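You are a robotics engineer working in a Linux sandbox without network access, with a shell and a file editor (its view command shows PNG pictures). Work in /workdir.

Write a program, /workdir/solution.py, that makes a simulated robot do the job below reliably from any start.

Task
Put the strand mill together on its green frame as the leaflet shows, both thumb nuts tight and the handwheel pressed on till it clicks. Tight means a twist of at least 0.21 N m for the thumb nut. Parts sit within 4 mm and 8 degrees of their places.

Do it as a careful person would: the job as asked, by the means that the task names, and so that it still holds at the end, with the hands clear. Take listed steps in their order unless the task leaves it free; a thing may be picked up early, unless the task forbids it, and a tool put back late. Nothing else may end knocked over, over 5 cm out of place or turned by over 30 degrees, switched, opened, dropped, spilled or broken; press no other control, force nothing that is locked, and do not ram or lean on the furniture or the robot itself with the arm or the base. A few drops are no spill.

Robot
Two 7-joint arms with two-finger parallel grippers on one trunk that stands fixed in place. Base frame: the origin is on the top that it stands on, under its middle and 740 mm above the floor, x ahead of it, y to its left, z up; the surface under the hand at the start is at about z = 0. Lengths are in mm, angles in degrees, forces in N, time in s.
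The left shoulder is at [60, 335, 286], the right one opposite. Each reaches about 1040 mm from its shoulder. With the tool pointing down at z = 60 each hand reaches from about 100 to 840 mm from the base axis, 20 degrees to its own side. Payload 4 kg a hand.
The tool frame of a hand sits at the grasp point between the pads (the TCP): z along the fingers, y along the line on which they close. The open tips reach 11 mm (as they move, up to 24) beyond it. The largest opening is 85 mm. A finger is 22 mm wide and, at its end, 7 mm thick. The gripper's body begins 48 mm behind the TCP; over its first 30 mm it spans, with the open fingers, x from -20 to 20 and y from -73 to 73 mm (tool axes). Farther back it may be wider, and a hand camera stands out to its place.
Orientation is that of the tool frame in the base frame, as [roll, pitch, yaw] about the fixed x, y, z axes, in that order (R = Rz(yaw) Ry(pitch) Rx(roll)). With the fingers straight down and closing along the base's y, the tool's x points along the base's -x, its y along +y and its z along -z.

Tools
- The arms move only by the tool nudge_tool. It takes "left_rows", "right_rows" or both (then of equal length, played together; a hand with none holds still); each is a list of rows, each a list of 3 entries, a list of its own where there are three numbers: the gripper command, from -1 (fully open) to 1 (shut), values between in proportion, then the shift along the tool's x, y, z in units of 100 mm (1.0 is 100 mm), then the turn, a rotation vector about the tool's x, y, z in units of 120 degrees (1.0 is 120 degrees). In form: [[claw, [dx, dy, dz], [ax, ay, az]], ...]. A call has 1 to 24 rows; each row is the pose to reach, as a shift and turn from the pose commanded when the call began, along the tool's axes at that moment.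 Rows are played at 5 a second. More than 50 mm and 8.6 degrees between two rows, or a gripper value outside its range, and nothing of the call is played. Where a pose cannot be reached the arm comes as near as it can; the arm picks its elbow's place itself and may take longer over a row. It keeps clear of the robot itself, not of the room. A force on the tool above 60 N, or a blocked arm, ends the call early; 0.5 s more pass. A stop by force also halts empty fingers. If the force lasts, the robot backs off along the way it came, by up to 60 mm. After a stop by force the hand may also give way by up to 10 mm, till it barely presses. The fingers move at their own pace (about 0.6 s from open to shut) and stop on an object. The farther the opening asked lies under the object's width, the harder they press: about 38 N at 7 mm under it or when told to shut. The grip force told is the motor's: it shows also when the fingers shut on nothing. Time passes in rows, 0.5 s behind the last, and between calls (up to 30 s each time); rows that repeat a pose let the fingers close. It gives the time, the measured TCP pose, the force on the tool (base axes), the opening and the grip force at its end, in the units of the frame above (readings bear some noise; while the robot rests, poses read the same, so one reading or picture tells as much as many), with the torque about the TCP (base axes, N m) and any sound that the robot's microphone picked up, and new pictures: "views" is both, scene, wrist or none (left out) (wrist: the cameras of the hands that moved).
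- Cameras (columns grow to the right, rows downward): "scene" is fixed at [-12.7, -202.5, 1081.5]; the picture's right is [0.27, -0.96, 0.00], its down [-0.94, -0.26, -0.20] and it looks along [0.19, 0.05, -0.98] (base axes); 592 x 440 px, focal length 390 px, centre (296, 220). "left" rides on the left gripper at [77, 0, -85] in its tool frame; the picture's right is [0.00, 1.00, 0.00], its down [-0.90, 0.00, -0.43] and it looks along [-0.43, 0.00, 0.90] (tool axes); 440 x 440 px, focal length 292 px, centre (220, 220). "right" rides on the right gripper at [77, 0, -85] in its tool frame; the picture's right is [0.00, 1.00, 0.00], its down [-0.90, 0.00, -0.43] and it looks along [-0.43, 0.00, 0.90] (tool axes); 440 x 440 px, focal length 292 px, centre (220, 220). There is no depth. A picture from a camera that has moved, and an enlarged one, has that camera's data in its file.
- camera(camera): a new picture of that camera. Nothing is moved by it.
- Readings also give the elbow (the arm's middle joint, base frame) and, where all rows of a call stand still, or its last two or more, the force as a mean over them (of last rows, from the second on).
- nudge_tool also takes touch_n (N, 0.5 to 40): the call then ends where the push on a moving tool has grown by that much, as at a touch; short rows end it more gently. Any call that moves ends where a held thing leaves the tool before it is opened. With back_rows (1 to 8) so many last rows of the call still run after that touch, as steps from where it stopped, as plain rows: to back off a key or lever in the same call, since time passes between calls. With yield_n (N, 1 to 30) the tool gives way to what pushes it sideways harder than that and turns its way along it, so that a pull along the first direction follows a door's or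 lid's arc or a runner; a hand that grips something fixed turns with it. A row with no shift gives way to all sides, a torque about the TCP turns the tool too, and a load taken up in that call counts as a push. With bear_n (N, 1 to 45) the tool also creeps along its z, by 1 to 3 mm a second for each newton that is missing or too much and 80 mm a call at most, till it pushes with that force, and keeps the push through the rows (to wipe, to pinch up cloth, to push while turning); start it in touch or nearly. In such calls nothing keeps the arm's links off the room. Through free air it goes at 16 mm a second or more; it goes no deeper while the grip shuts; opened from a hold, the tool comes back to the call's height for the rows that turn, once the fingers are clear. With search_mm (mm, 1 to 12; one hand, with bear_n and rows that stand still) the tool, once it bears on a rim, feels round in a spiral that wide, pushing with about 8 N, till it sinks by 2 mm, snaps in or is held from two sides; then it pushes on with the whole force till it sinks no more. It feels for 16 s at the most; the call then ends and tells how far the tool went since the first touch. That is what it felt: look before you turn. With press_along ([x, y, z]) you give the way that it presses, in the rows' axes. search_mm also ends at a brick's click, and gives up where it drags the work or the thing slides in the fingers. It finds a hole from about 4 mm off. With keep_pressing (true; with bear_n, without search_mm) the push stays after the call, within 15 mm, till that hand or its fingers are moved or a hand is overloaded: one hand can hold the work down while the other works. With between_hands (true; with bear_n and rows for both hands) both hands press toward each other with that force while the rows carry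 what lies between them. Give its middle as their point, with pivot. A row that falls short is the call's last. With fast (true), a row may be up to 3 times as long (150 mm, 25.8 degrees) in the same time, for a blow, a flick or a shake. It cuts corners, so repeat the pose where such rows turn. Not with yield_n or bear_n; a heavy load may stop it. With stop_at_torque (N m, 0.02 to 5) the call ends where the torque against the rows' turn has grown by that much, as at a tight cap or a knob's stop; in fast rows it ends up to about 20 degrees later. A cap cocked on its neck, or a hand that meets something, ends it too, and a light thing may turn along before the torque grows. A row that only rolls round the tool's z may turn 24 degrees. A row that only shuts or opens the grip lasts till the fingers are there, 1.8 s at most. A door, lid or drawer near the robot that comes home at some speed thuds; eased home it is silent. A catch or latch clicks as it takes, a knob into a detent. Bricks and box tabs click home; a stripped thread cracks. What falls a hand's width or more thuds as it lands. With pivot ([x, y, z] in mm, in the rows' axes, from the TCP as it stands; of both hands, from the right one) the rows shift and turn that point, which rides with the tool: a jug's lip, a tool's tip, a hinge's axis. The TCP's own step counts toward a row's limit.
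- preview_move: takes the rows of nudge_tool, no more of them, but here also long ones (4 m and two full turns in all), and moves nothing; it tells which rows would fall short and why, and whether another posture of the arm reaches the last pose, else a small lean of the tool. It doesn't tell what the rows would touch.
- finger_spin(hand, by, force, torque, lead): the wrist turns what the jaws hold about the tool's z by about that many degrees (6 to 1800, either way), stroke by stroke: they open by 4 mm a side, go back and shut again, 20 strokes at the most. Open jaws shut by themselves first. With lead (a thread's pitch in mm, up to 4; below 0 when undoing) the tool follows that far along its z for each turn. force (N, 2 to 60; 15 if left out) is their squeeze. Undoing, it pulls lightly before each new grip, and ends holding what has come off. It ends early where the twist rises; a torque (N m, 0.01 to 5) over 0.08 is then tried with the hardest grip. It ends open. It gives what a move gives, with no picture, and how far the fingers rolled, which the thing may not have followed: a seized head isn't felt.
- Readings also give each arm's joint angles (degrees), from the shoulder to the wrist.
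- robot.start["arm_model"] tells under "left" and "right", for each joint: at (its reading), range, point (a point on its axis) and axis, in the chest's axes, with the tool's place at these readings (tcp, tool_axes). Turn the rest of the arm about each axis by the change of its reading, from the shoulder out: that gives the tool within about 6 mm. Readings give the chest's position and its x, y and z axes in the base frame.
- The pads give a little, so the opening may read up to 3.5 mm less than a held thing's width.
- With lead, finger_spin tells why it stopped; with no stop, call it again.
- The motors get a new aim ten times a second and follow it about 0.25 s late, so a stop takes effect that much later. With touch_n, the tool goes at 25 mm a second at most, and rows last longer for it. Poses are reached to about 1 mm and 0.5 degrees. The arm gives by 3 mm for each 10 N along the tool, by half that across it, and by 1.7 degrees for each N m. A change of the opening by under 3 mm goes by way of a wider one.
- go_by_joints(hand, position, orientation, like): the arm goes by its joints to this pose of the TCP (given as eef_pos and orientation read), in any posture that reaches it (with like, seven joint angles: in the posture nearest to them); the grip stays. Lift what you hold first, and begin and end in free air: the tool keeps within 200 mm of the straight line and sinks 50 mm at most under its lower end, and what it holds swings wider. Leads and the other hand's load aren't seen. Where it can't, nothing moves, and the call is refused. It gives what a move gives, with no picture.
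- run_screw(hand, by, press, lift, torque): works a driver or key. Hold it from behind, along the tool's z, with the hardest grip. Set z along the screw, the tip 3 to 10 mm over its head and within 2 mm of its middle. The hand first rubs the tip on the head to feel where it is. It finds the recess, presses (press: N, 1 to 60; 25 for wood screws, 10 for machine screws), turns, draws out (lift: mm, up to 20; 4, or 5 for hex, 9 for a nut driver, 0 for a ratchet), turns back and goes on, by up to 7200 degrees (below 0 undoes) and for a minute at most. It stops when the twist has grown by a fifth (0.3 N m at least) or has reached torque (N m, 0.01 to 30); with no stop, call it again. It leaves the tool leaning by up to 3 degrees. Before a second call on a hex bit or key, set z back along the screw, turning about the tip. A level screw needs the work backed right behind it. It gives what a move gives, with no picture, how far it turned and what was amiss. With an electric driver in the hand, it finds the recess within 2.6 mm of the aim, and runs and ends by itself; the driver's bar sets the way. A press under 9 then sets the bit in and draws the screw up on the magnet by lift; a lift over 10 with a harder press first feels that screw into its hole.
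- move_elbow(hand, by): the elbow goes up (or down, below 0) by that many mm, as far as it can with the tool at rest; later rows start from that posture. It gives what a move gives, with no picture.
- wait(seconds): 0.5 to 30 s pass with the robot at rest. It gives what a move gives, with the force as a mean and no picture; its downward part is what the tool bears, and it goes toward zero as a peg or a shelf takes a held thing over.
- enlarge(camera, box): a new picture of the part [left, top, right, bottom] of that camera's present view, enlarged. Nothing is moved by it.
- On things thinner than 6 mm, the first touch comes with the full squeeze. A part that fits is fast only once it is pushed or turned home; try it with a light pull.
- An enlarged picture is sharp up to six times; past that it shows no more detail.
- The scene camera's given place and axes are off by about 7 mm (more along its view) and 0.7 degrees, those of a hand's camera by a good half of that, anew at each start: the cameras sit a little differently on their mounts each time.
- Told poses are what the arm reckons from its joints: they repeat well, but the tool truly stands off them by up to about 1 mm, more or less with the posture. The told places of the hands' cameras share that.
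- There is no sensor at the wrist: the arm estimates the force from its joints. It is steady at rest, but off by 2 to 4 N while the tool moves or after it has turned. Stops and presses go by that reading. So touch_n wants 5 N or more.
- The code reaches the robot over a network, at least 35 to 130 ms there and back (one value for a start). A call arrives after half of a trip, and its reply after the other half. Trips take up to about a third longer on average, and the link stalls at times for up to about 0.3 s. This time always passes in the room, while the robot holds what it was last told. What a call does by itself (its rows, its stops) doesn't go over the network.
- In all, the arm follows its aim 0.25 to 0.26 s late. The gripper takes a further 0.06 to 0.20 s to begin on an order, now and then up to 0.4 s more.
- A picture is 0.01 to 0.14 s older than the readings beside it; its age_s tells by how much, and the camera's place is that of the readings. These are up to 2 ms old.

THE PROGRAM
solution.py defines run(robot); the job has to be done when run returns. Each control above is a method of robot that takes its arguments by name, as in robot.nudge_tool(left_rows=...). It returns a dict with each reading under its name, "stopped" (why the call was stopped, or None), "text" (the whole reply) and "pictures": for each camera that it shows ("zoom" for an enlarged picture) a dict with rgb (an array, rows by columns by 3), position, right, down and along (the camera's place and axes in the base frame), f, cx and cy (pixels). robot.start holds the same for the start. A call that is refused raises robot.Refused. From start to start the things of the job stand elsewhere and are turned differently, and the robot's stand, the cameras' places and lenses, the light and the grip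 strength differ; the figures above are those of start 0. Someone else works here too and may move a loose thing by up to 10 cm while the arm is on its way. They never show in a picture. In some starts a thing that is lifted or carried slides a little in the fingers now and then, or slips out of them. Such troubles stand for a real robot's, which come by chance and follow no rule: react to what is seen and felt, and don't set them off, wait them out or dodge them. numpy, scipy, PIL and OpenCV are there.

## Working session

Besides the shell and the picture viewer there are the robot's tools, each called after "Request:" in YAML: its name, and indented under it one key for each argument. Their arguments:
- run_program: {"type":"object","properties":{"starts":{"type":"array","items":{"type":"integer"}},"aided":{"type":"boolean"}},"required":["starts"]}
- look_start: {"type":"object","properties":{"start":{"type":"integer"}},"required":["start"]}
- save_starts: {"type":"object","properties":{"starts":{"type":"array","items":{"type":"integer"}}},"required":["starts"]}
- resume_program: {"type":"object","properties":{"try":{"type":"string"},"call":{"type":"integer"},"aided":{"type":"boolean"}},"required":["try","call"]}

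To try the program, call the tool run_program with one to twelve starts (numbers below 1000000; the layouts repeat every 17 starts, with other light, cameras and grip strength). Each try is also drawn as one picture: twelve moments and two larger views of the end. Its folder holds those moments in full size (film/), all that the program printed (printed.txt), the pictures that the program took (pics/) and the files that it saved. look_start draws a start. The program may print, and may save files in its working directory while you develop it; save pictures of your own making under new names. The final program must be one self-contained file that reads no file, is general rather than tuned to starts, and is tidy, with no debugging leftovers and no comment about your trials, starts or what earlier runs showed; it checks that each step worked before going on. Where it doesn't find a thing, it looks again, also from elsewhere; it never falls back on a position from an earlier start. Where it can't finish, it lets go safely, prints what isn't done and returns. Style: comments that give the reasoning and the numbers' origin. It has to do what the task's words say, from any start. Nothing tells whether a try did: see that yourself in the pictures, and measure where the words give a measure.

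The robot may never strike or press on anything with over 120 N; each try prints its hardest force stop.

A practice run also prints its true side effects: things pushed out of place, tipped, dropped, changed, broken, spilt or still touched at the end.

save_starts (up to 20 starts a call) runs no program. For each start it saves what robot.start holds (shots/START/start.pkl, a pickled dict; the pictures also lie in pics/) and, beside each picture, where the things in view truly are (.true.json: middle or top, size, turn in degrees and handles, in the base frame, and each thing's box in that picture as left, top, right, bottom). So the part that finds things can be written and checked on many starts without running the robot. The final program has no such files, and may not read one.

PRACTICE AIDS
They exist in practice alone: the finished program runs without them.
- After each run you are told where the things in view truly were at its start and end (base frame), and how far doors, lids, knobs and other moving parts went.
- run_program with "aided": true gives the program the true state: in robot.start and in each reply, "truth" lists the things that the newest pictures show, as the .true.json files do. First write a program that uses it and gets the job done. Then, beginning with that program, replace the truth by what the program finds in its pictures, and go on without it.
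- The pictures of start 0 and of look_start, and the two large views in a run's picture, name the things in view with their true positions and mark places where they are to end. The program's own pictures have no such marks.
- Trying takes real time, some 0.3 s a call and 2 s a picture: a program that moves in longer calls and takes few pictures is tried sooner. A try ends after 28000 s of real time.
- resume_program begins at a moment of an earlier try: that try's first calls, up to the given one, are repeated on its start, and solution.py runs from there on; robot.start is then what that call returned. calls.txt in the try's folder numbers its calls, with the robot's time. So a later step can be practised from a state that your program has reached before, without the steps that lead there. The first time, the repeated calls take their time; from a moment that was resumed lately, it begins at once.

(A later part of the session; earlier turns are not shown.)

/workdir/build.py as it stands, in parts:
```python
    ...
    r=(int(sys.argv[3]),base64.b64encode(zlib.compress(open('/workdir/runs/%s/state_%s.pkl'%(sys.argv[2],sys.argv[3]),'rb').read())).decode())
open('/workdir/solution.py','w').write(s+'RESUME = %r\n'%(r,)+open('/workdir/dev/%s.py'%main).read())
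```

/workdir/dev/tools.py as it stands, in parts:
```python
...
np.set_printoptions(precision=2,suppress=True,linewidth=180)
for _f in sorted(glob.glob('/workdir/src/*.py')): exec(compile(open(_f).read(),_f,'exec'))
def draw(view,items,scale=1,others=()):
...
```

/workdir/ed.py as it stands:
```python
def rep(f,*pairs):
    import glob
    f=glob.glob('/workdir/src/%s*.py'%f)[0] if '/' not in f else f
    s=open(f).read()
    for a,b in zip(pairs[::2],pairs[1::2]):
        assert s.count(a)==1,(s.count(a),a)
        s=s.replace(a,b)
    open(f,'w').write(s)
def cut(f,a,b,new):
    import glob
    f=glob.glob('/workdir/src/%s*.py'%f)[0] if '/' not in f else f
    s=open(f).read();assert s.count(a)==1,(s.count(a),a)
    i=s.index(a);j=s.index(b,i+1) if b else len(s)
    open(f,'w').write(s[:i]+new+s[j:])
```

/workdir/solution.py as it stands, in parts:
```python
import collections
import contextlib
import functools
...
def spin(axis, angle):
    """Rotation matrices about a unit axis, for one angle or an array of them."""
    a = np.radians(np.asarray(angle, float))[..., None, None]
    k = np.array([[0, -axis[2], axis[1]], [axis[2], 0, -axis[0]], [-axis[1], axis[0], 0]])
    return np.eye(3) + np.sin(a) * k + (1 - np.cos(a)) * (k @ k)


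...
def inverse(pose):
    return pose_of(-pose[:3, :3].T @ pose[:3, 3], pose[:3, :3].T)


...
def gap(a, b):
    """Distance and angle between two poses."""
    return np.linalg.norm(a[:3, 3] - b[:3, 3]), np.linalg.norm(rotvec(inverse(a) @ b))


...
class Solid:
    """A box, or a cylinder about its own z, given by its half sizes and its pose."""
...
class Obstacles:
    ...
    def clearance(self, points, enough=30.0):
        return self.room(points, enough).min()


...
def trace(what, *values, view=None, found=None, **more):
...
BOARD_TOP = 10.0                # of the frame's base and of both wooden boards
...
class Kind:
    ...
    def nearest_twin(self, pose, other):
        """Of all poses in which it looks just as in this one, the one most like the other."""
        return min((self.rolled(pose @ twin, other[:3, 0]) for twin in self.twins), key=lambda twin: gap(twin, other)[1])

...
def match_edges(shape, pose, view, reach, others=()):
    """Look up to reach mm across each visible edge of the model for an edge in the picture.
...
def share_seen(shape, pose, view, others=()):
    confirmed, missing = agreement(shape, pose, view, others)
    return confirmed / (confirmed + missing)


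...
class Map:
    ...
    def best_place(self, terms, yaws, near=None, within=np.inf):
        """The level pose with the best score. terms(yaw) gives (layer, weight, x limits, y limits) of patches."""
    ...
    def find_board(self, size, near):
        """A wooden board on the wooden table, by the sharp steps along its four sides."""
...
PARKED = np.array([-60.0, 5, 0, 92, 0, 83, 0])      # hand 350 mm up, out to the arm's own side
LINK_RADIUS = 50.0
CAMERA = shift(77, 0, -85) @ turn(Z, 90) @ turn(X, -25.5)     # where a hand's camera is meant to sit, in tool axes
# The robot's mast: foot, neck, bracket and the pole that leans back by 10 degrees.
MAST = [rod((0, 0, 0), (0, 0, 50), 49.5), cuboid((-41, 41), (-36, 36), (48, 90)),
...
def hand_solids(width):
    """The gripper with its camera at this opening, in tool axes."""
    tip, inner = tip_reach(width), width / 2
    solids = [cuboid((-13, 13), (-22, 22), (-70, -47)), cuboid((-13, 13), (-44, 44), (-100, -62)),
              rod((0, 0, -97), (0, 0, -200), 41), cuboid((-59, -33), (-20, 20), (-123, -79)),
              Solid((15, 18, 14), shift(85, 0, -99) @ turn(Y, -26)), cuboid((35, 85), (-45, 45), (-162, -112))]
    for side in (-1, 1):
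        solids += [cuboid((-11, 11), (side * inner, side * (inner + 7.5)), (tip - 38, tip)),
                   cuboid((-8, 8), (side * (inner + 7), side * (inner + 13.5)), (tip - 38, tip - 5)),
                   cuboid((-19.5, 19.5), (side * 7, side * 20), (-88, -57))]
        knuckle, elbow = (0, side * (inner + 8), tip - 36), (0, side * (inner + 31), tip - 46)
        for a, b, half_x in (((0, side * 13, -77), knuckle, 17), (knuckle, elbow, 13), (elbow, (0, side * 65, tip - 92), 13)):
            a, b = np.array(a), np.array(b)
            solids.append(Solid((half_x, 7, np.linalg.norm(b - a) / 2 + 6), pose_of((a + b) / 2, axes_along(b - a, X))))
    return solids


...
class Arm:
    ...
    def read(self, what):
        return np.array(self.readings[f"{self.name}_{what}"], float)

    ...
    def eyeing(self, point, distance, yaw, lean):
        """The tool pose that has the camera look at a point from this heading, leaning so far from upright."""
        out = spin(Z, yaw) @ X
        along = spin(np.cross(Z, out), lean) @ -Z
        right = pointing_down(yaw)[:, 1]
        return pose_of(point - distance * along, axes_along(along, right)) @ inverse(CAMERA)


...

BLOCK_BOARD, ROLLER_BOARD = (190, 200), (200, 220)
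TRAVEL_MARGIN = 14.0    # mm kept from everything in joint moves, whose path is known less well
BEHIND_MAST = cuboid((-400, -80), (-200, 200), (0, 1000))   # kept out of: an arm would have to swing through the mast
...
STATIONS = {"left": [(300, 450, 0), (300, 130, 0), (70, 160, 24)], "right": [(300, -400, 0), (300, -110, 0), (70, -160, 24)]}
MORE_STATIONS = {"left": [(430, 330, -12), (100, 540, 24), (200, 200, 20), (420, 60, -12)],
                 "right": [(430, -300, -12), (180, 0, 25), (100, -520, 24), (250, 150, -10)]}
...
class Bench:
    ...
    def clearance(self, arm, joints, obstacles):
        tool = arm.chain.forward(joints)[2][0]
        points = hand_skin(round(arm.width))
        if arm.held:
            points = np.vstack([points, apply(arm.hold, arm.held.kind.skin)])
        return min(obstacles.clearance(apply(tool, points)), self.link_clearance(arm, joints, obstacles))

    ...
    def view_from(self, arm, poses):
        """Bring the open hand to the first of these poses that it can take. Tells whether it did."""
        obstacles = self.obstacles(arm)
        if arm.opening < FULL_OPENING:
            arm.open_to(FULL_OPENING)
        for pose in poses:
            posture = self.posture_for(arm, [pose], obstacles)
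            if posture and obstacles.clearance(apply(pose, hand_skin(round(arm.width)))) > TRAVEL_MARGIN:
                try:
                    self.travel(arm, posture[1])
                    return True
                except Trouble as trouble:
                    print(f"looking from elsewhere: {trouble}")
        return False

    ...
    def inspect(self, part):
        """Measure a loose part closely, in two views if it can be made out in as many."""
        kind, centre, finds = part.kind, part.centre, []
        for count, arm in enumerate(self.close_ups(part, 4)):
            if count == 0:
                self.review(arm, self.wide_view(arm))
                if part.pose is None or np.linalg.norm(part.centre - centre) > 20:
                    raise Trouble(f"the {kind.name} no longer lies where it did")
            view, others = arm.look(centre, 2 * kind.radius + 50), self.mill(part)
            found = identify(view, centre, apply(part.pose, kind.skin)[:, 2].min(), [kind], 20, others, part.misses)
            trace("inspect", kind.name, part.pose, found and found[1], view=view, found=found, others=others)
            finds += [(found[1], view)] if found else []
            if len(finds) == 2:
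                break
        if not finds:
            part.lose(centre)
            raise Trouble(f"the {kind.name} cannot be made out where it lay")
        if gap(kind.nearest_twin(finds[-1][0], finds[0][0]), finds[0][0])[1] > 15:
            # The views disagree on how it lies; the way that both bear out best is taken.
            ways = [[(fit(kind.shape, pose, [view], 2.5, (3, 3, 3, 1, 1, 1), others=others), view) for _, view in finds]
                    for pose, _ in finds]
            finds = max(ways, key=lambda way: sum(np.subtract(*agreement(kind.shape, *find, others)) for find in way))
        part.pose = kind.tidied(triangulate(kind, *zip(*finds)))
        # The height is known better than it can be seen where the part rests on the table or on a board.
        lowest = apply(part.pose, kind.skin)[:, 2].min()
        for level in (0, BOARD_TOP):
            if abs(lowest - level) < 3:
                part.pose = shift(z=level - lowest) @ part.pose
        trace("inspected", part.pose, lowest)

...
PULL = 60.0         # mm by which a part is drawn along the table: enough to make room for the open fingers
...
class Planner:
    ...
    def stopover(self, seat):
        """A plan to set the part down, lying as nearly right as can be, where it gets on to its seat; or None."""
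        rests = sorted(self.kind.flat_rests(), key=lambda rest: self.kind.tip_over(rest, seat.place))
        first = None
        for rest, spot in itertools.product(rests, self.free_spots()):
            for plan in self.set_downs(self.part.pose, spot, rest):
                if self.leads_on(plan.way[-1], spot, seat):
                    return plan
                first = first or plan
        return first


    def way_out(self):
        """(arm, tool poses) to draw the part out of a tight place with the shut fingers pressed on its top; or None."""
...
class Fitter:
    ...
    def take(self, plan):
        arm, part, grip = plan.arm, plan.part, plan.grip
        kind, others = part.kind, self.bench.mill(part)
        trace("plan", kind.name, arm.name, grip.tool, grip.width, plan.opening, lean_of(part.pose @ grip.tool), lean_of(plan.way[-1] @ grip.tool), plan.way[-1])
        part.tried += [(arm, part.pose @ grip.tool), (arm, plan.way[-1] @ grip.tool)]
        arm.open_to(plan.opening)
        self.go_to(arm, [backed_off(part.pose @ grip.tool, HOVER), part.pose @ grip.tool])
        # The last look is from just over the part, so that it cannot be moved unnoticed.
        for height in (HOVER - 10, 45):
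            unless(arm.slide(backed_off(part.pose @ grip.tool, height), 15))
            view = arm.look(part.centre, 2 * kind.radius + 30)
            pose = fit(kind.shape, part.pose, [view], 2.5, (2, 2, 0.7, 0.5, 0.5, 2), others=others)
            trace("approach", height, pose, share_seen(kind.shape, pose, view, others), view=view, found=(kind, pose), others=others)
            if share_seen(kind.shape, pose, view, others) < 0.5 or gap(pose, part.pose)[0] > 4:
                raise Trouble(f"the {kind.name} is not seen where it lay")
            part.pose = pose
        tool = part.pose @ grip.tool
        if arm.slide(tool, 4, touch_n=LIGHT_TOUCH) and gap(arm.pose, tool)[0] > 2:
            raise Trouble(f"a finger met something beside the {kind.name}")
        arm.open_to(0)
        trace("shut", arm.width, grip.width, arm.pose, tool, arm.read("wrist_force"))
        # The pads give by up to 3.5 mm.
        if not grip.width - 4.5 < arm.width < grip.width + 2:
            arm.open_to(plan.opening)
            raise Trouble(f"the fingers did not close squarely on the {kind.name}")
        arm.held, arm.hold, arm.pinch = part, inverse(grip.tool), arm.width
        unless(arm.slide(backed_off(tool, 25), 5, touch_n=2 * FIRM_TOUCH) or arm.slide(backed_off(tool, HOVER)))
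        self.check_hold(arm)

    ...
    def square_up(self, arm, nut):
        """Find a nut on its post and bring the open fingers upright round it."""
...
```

View /workdir/tmp/leaflets.png

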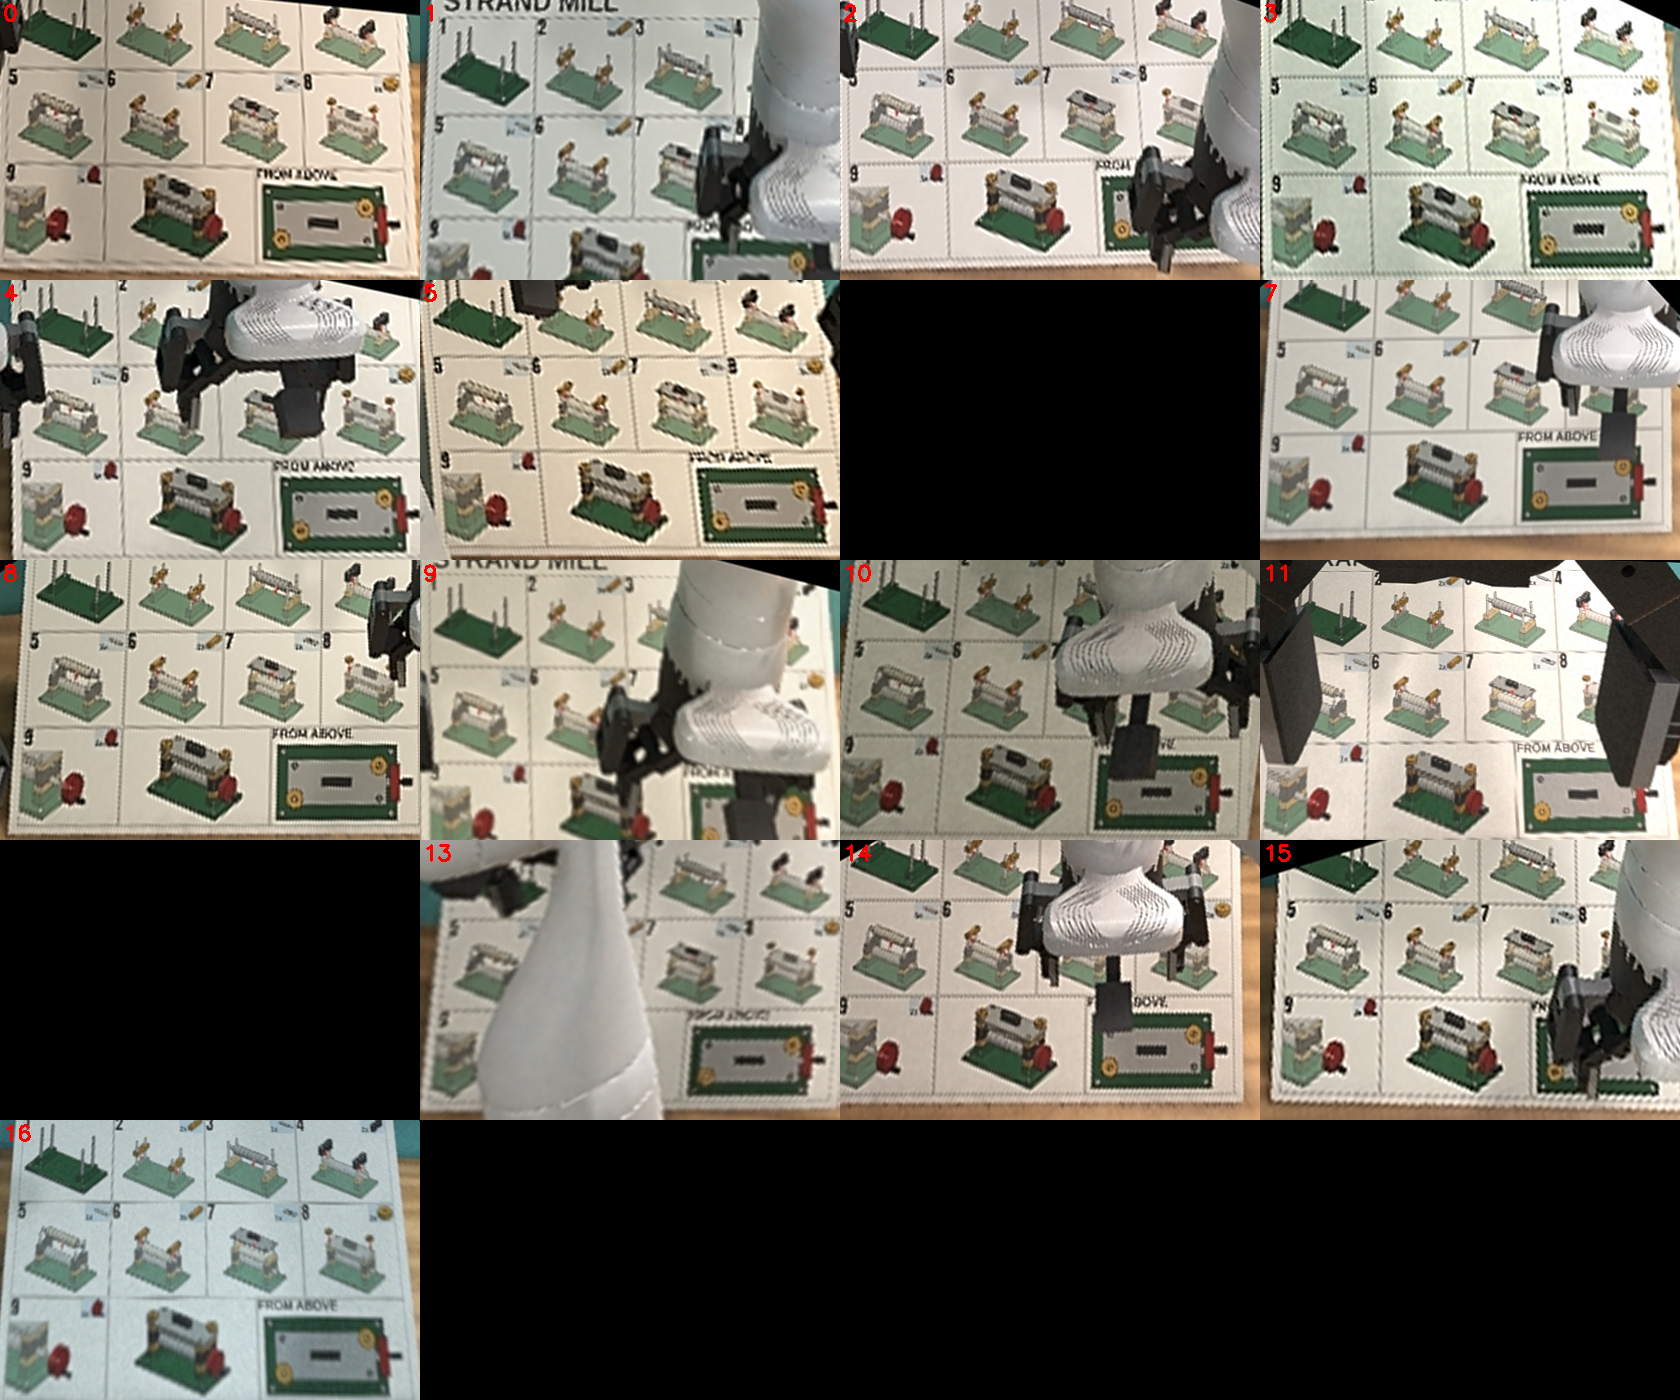

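```bash
cd /workdir && cp -r src src_028 && python3 - <<'E'
from ed import rep
rep('10','import collections\n','''"""Put the strand mill together in the order of its leaflet.

The hand cameras find the frame and the parts by fitting edge models to their pictures. Each part is taken with a
grip that also suits its seat (it is set down and turned first where there is none), felt into place, and looked at
again before the next one is begun. A part that is moved or dropped is looked for and taken anew.
"""

import collections
''')
rep('50','''        if gap(kind.nearest_twin(finds[-1][0], finds[0][0]), finds[0][0])[1] > 15:
            # The views disagree on how it lies; the way that both bear out best is taken.''',
'''        if np.greater(gap(kind.nearest_twin(finds[-1][0], finds[0][0]), finds[0][0]), (8, 15)).any():
            # The views disagree by a roller's rib or on how it is turned; the way that both bear out best is taken.''',
'BLOCK_BOARD, ROLLER_BOARD = (190, 200), (200, 220)\n','BLOCK_BOARD, ROLLER_BOARD = (190, 200), (200, 220)      # sizes of the kit\'s two wooden boards\n')
rep('70','share_seen(kind.shape, pose, view, others) < 0.5 or gap','share_seen(kind.shape, pose, view, others) < 0.75 * kind.sure or gap',
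'''            except Trouble as trouble:
                print(f"{name}: {trouble}")''','''            except (Trouble, ValueError, cv2.error) as trouble:     # the last two: a picture with nothing to work on
                print(f"{name}: {trouble}")''')
rep('60','''        return first


    def way_out''','''        return first

    def way_out''')
rep('40',"# The robot's mast: foot, neck, bracket and the pole that leans back by 10 degrees.","# The robot's mast, as the hand cameras measure it: foot, neck, bracket and the pole that leans back by 10 degrees.",
'"""The gripper with its camera at this opening, in tool axes."""','"""The gripper with its camera at this opening, in tool axes: its stated sizes, the rest as the other hand sees it."""',
'LINK_RADIUS = 50.0\n','LINK_RADIUS = 50.0      # encloses the arm\'s tubes and joint housings\n')
E
cat > final.py <<'E'
import glob,re,ast
parts=[]
for f in sorted(glob.glob('/workdir/src/*.py')):
    if 'trace' in f: continue
    parts.append('\n'.join(l for l in open(f).read().split('\n') if not re.match(r'\s*trace\(',l)).strip('\n'))
s='\n\n\n'.join(parts)+'\n'
tree=ast.parse(s)
assert 'trace' not in s
open('/workdir/solution.py','w').write(s)
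# unused names
import collections
names=collections.Counter(re.findall(r'[A-Za-z_]\w*',re.sub(r'#.*|""".*?"""','',s)))
for n in ast.walk(tree):
    if isinstance(n,(ast.FunctionDef,ast.ClassDef)) and names[n.name]<2 and not n.name.startswith('__'): print('unused def',n.name)
    if isinstance(n,ast.Attribute) and isinstance(n.ctx,ast.Store):
        if not any(isinstance(m,ast.Attribute) and m.attr==n.attr and isinstance(m.ctx,ast.Load) for m in ast.walk(tree)): print('unused attr',n.attr)
loads={m.id for m in ast.walk(tree) if isinstance(m,ast.Name) and isinstance(m.ctx,ast.Load)}
for n in tree.body:
    if isinstance(n,ast.Assign):
        for m in ast.walk(n):
            if isinstance(m,ast.Name) and isinstance(m.ctx,ast.Store) and m.id not in loads: print('unused global',m.id)
    if isinstance(n,ast.Import):
        for a in n.names:
            if (a.asname or a.name) not in loads: print('unused import',a.name)
for n in ast.walk(tree):
    if isinstance(n,ast.FunctionDef):
        ld={m.id for m in ast.walk(n) if isinstance(m,ast.Name) and isinstance(m.ctx,ast.Load)}
        st={m.id for m in ast.walk(n) if isinstance(m,ast.Name) and isinstance(m.ctx,ast.Store)}|{a.arg for a in n.args.args}
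        for x in st-ld-{'_'}: print('unused local',n.name,x)
L=s.split('\n');print(len(L),'lines; longest',max(map(len,L)),'over 130:',[i+1 for i,l in enumerate(L) if len(l)>130], 'over 120:',sum(len(l)>120 for l in L))
E
python3 final.py; grep -n -i -E "start [0-9]|trial|earlier run|debug|TODO|truth|open\(" solution.py
```

```text
unused def run
unused local agreement across
unused local find_board score
unused local eyeing self
unused local square_up self
2082 lines; longest 134 over 130: [1392, 1720] over 120: 50
```

```bash
cd /workdir && python3 - <<'E'
from ed import rep
rep('30','''    points, across, offset, strength = match_edges(shape, pose, view, 1.0, others)
    if not len(points):
        return 0.0, 1.0''','''    points, _, offset, strength = match_edges(shape, pose, view, 1.0, others)
    if not len(points):
        return 0.0, 1.0''',
'''        pose, score = self.best_place(sides, np.arange(-45, 45, 1.5), near, 170)
        trace("board", pose, score)
        return pose
''','''        return self.best_place(sides, np.arange(-45, 45, 1.5), near, 170)[0]
''')
rep('40','    def eyeing(self, point,','    @staticmethod\n    def eyeing(point,')
rep('70','    def square_up(self, arm, nut):','    @staticmethod\n    def square_up(arm, nut):','trace("nut", inverse(self.bench.frame) @ nut.pose,','trace("nut", nut.pose,')
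rep('50','''        self.boards = [Solid((*np.divide(size, 2) + 1, BOARD_TOP - 0.5), table.find_board(size, self.frame[:3, 3] + aside * Y))
''','''        self.boards = [Solid((*np.divide(size, 2) + 1, BOARD_TOP - 0.5), table.find_board(size, self.frame[:3, 3] + aside * Y))
''')
E
python3 final.py; sed -n '1391,1393p;1719,1722p' solution.py
```

```text
unused def run
2083 lines; longest 134 over 130: [1392, 1720] over 120: 50
        visits = [(self.handiest(trail)[0], (*trail[:2], lean)) for lean in (0, 20) for trail in trails]
        visits += [(arm, station) for stations in (STATIONS, MORE_STATIONS) for arm in self.arms for station in stations[arm.name]]
        for arm, station in visits:
        pulls = [pull for pull in PULL * spin(Z, np.arange(0, 360, 15)) @ X
                 if around.clearance(np.vstack(np.linspace(skin, skin + pull, 12)) + 4 * Z) > around.clearance(skin + 4 * Z, 0) - 0.5]
        pulls = sorted(pulls, key=lambda pull: -headroom(middle + pull))[:5]
        for lean, point, side, roll in itertools.product(range(0, 61, 10), (middle, brink + 2.5 * unit(middle - brink)),
```

```bash
cd /workdir && python3 - <<'E'
from ed import rep
rep('50','''        visits += [(arm, station) for stations in (STATIONS, MORE_STATIONS) for arm in self.arms for station in stations[arm.name]]
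''','''        visits += [(arm, station) for stations in (STATIONS, MORE_STATIONS)
                   for arm in self.arms for station in stations[arm.name]]
''')
rep('60','''        pulls = [pull for pull in PULL * spin(Z, np.arange(0, 360, 15)) @ X
                 if around.clearance(np.vstack(np.linspace(skin, skin + pull, 12)) + 4 * Z) > around.clearance(skin + 4 * Z, 0) - 0.5]
''','''        raised = skin + 4 * Z
        pulls = [pull for pull in PULL * spin(Z, np.arange(0, 360, 15)) @ X
                 if around.clearance(np.vstack(np.linspace(raised, raised + pull, 12))) > around.clearance(raised, 0) - 0.5]
''')
E
python3 final.py; cp solution.py tmp/final_029.py
```

```text
unused def run
2085 lines; longest 130 over 130: [] over 120: 49
```

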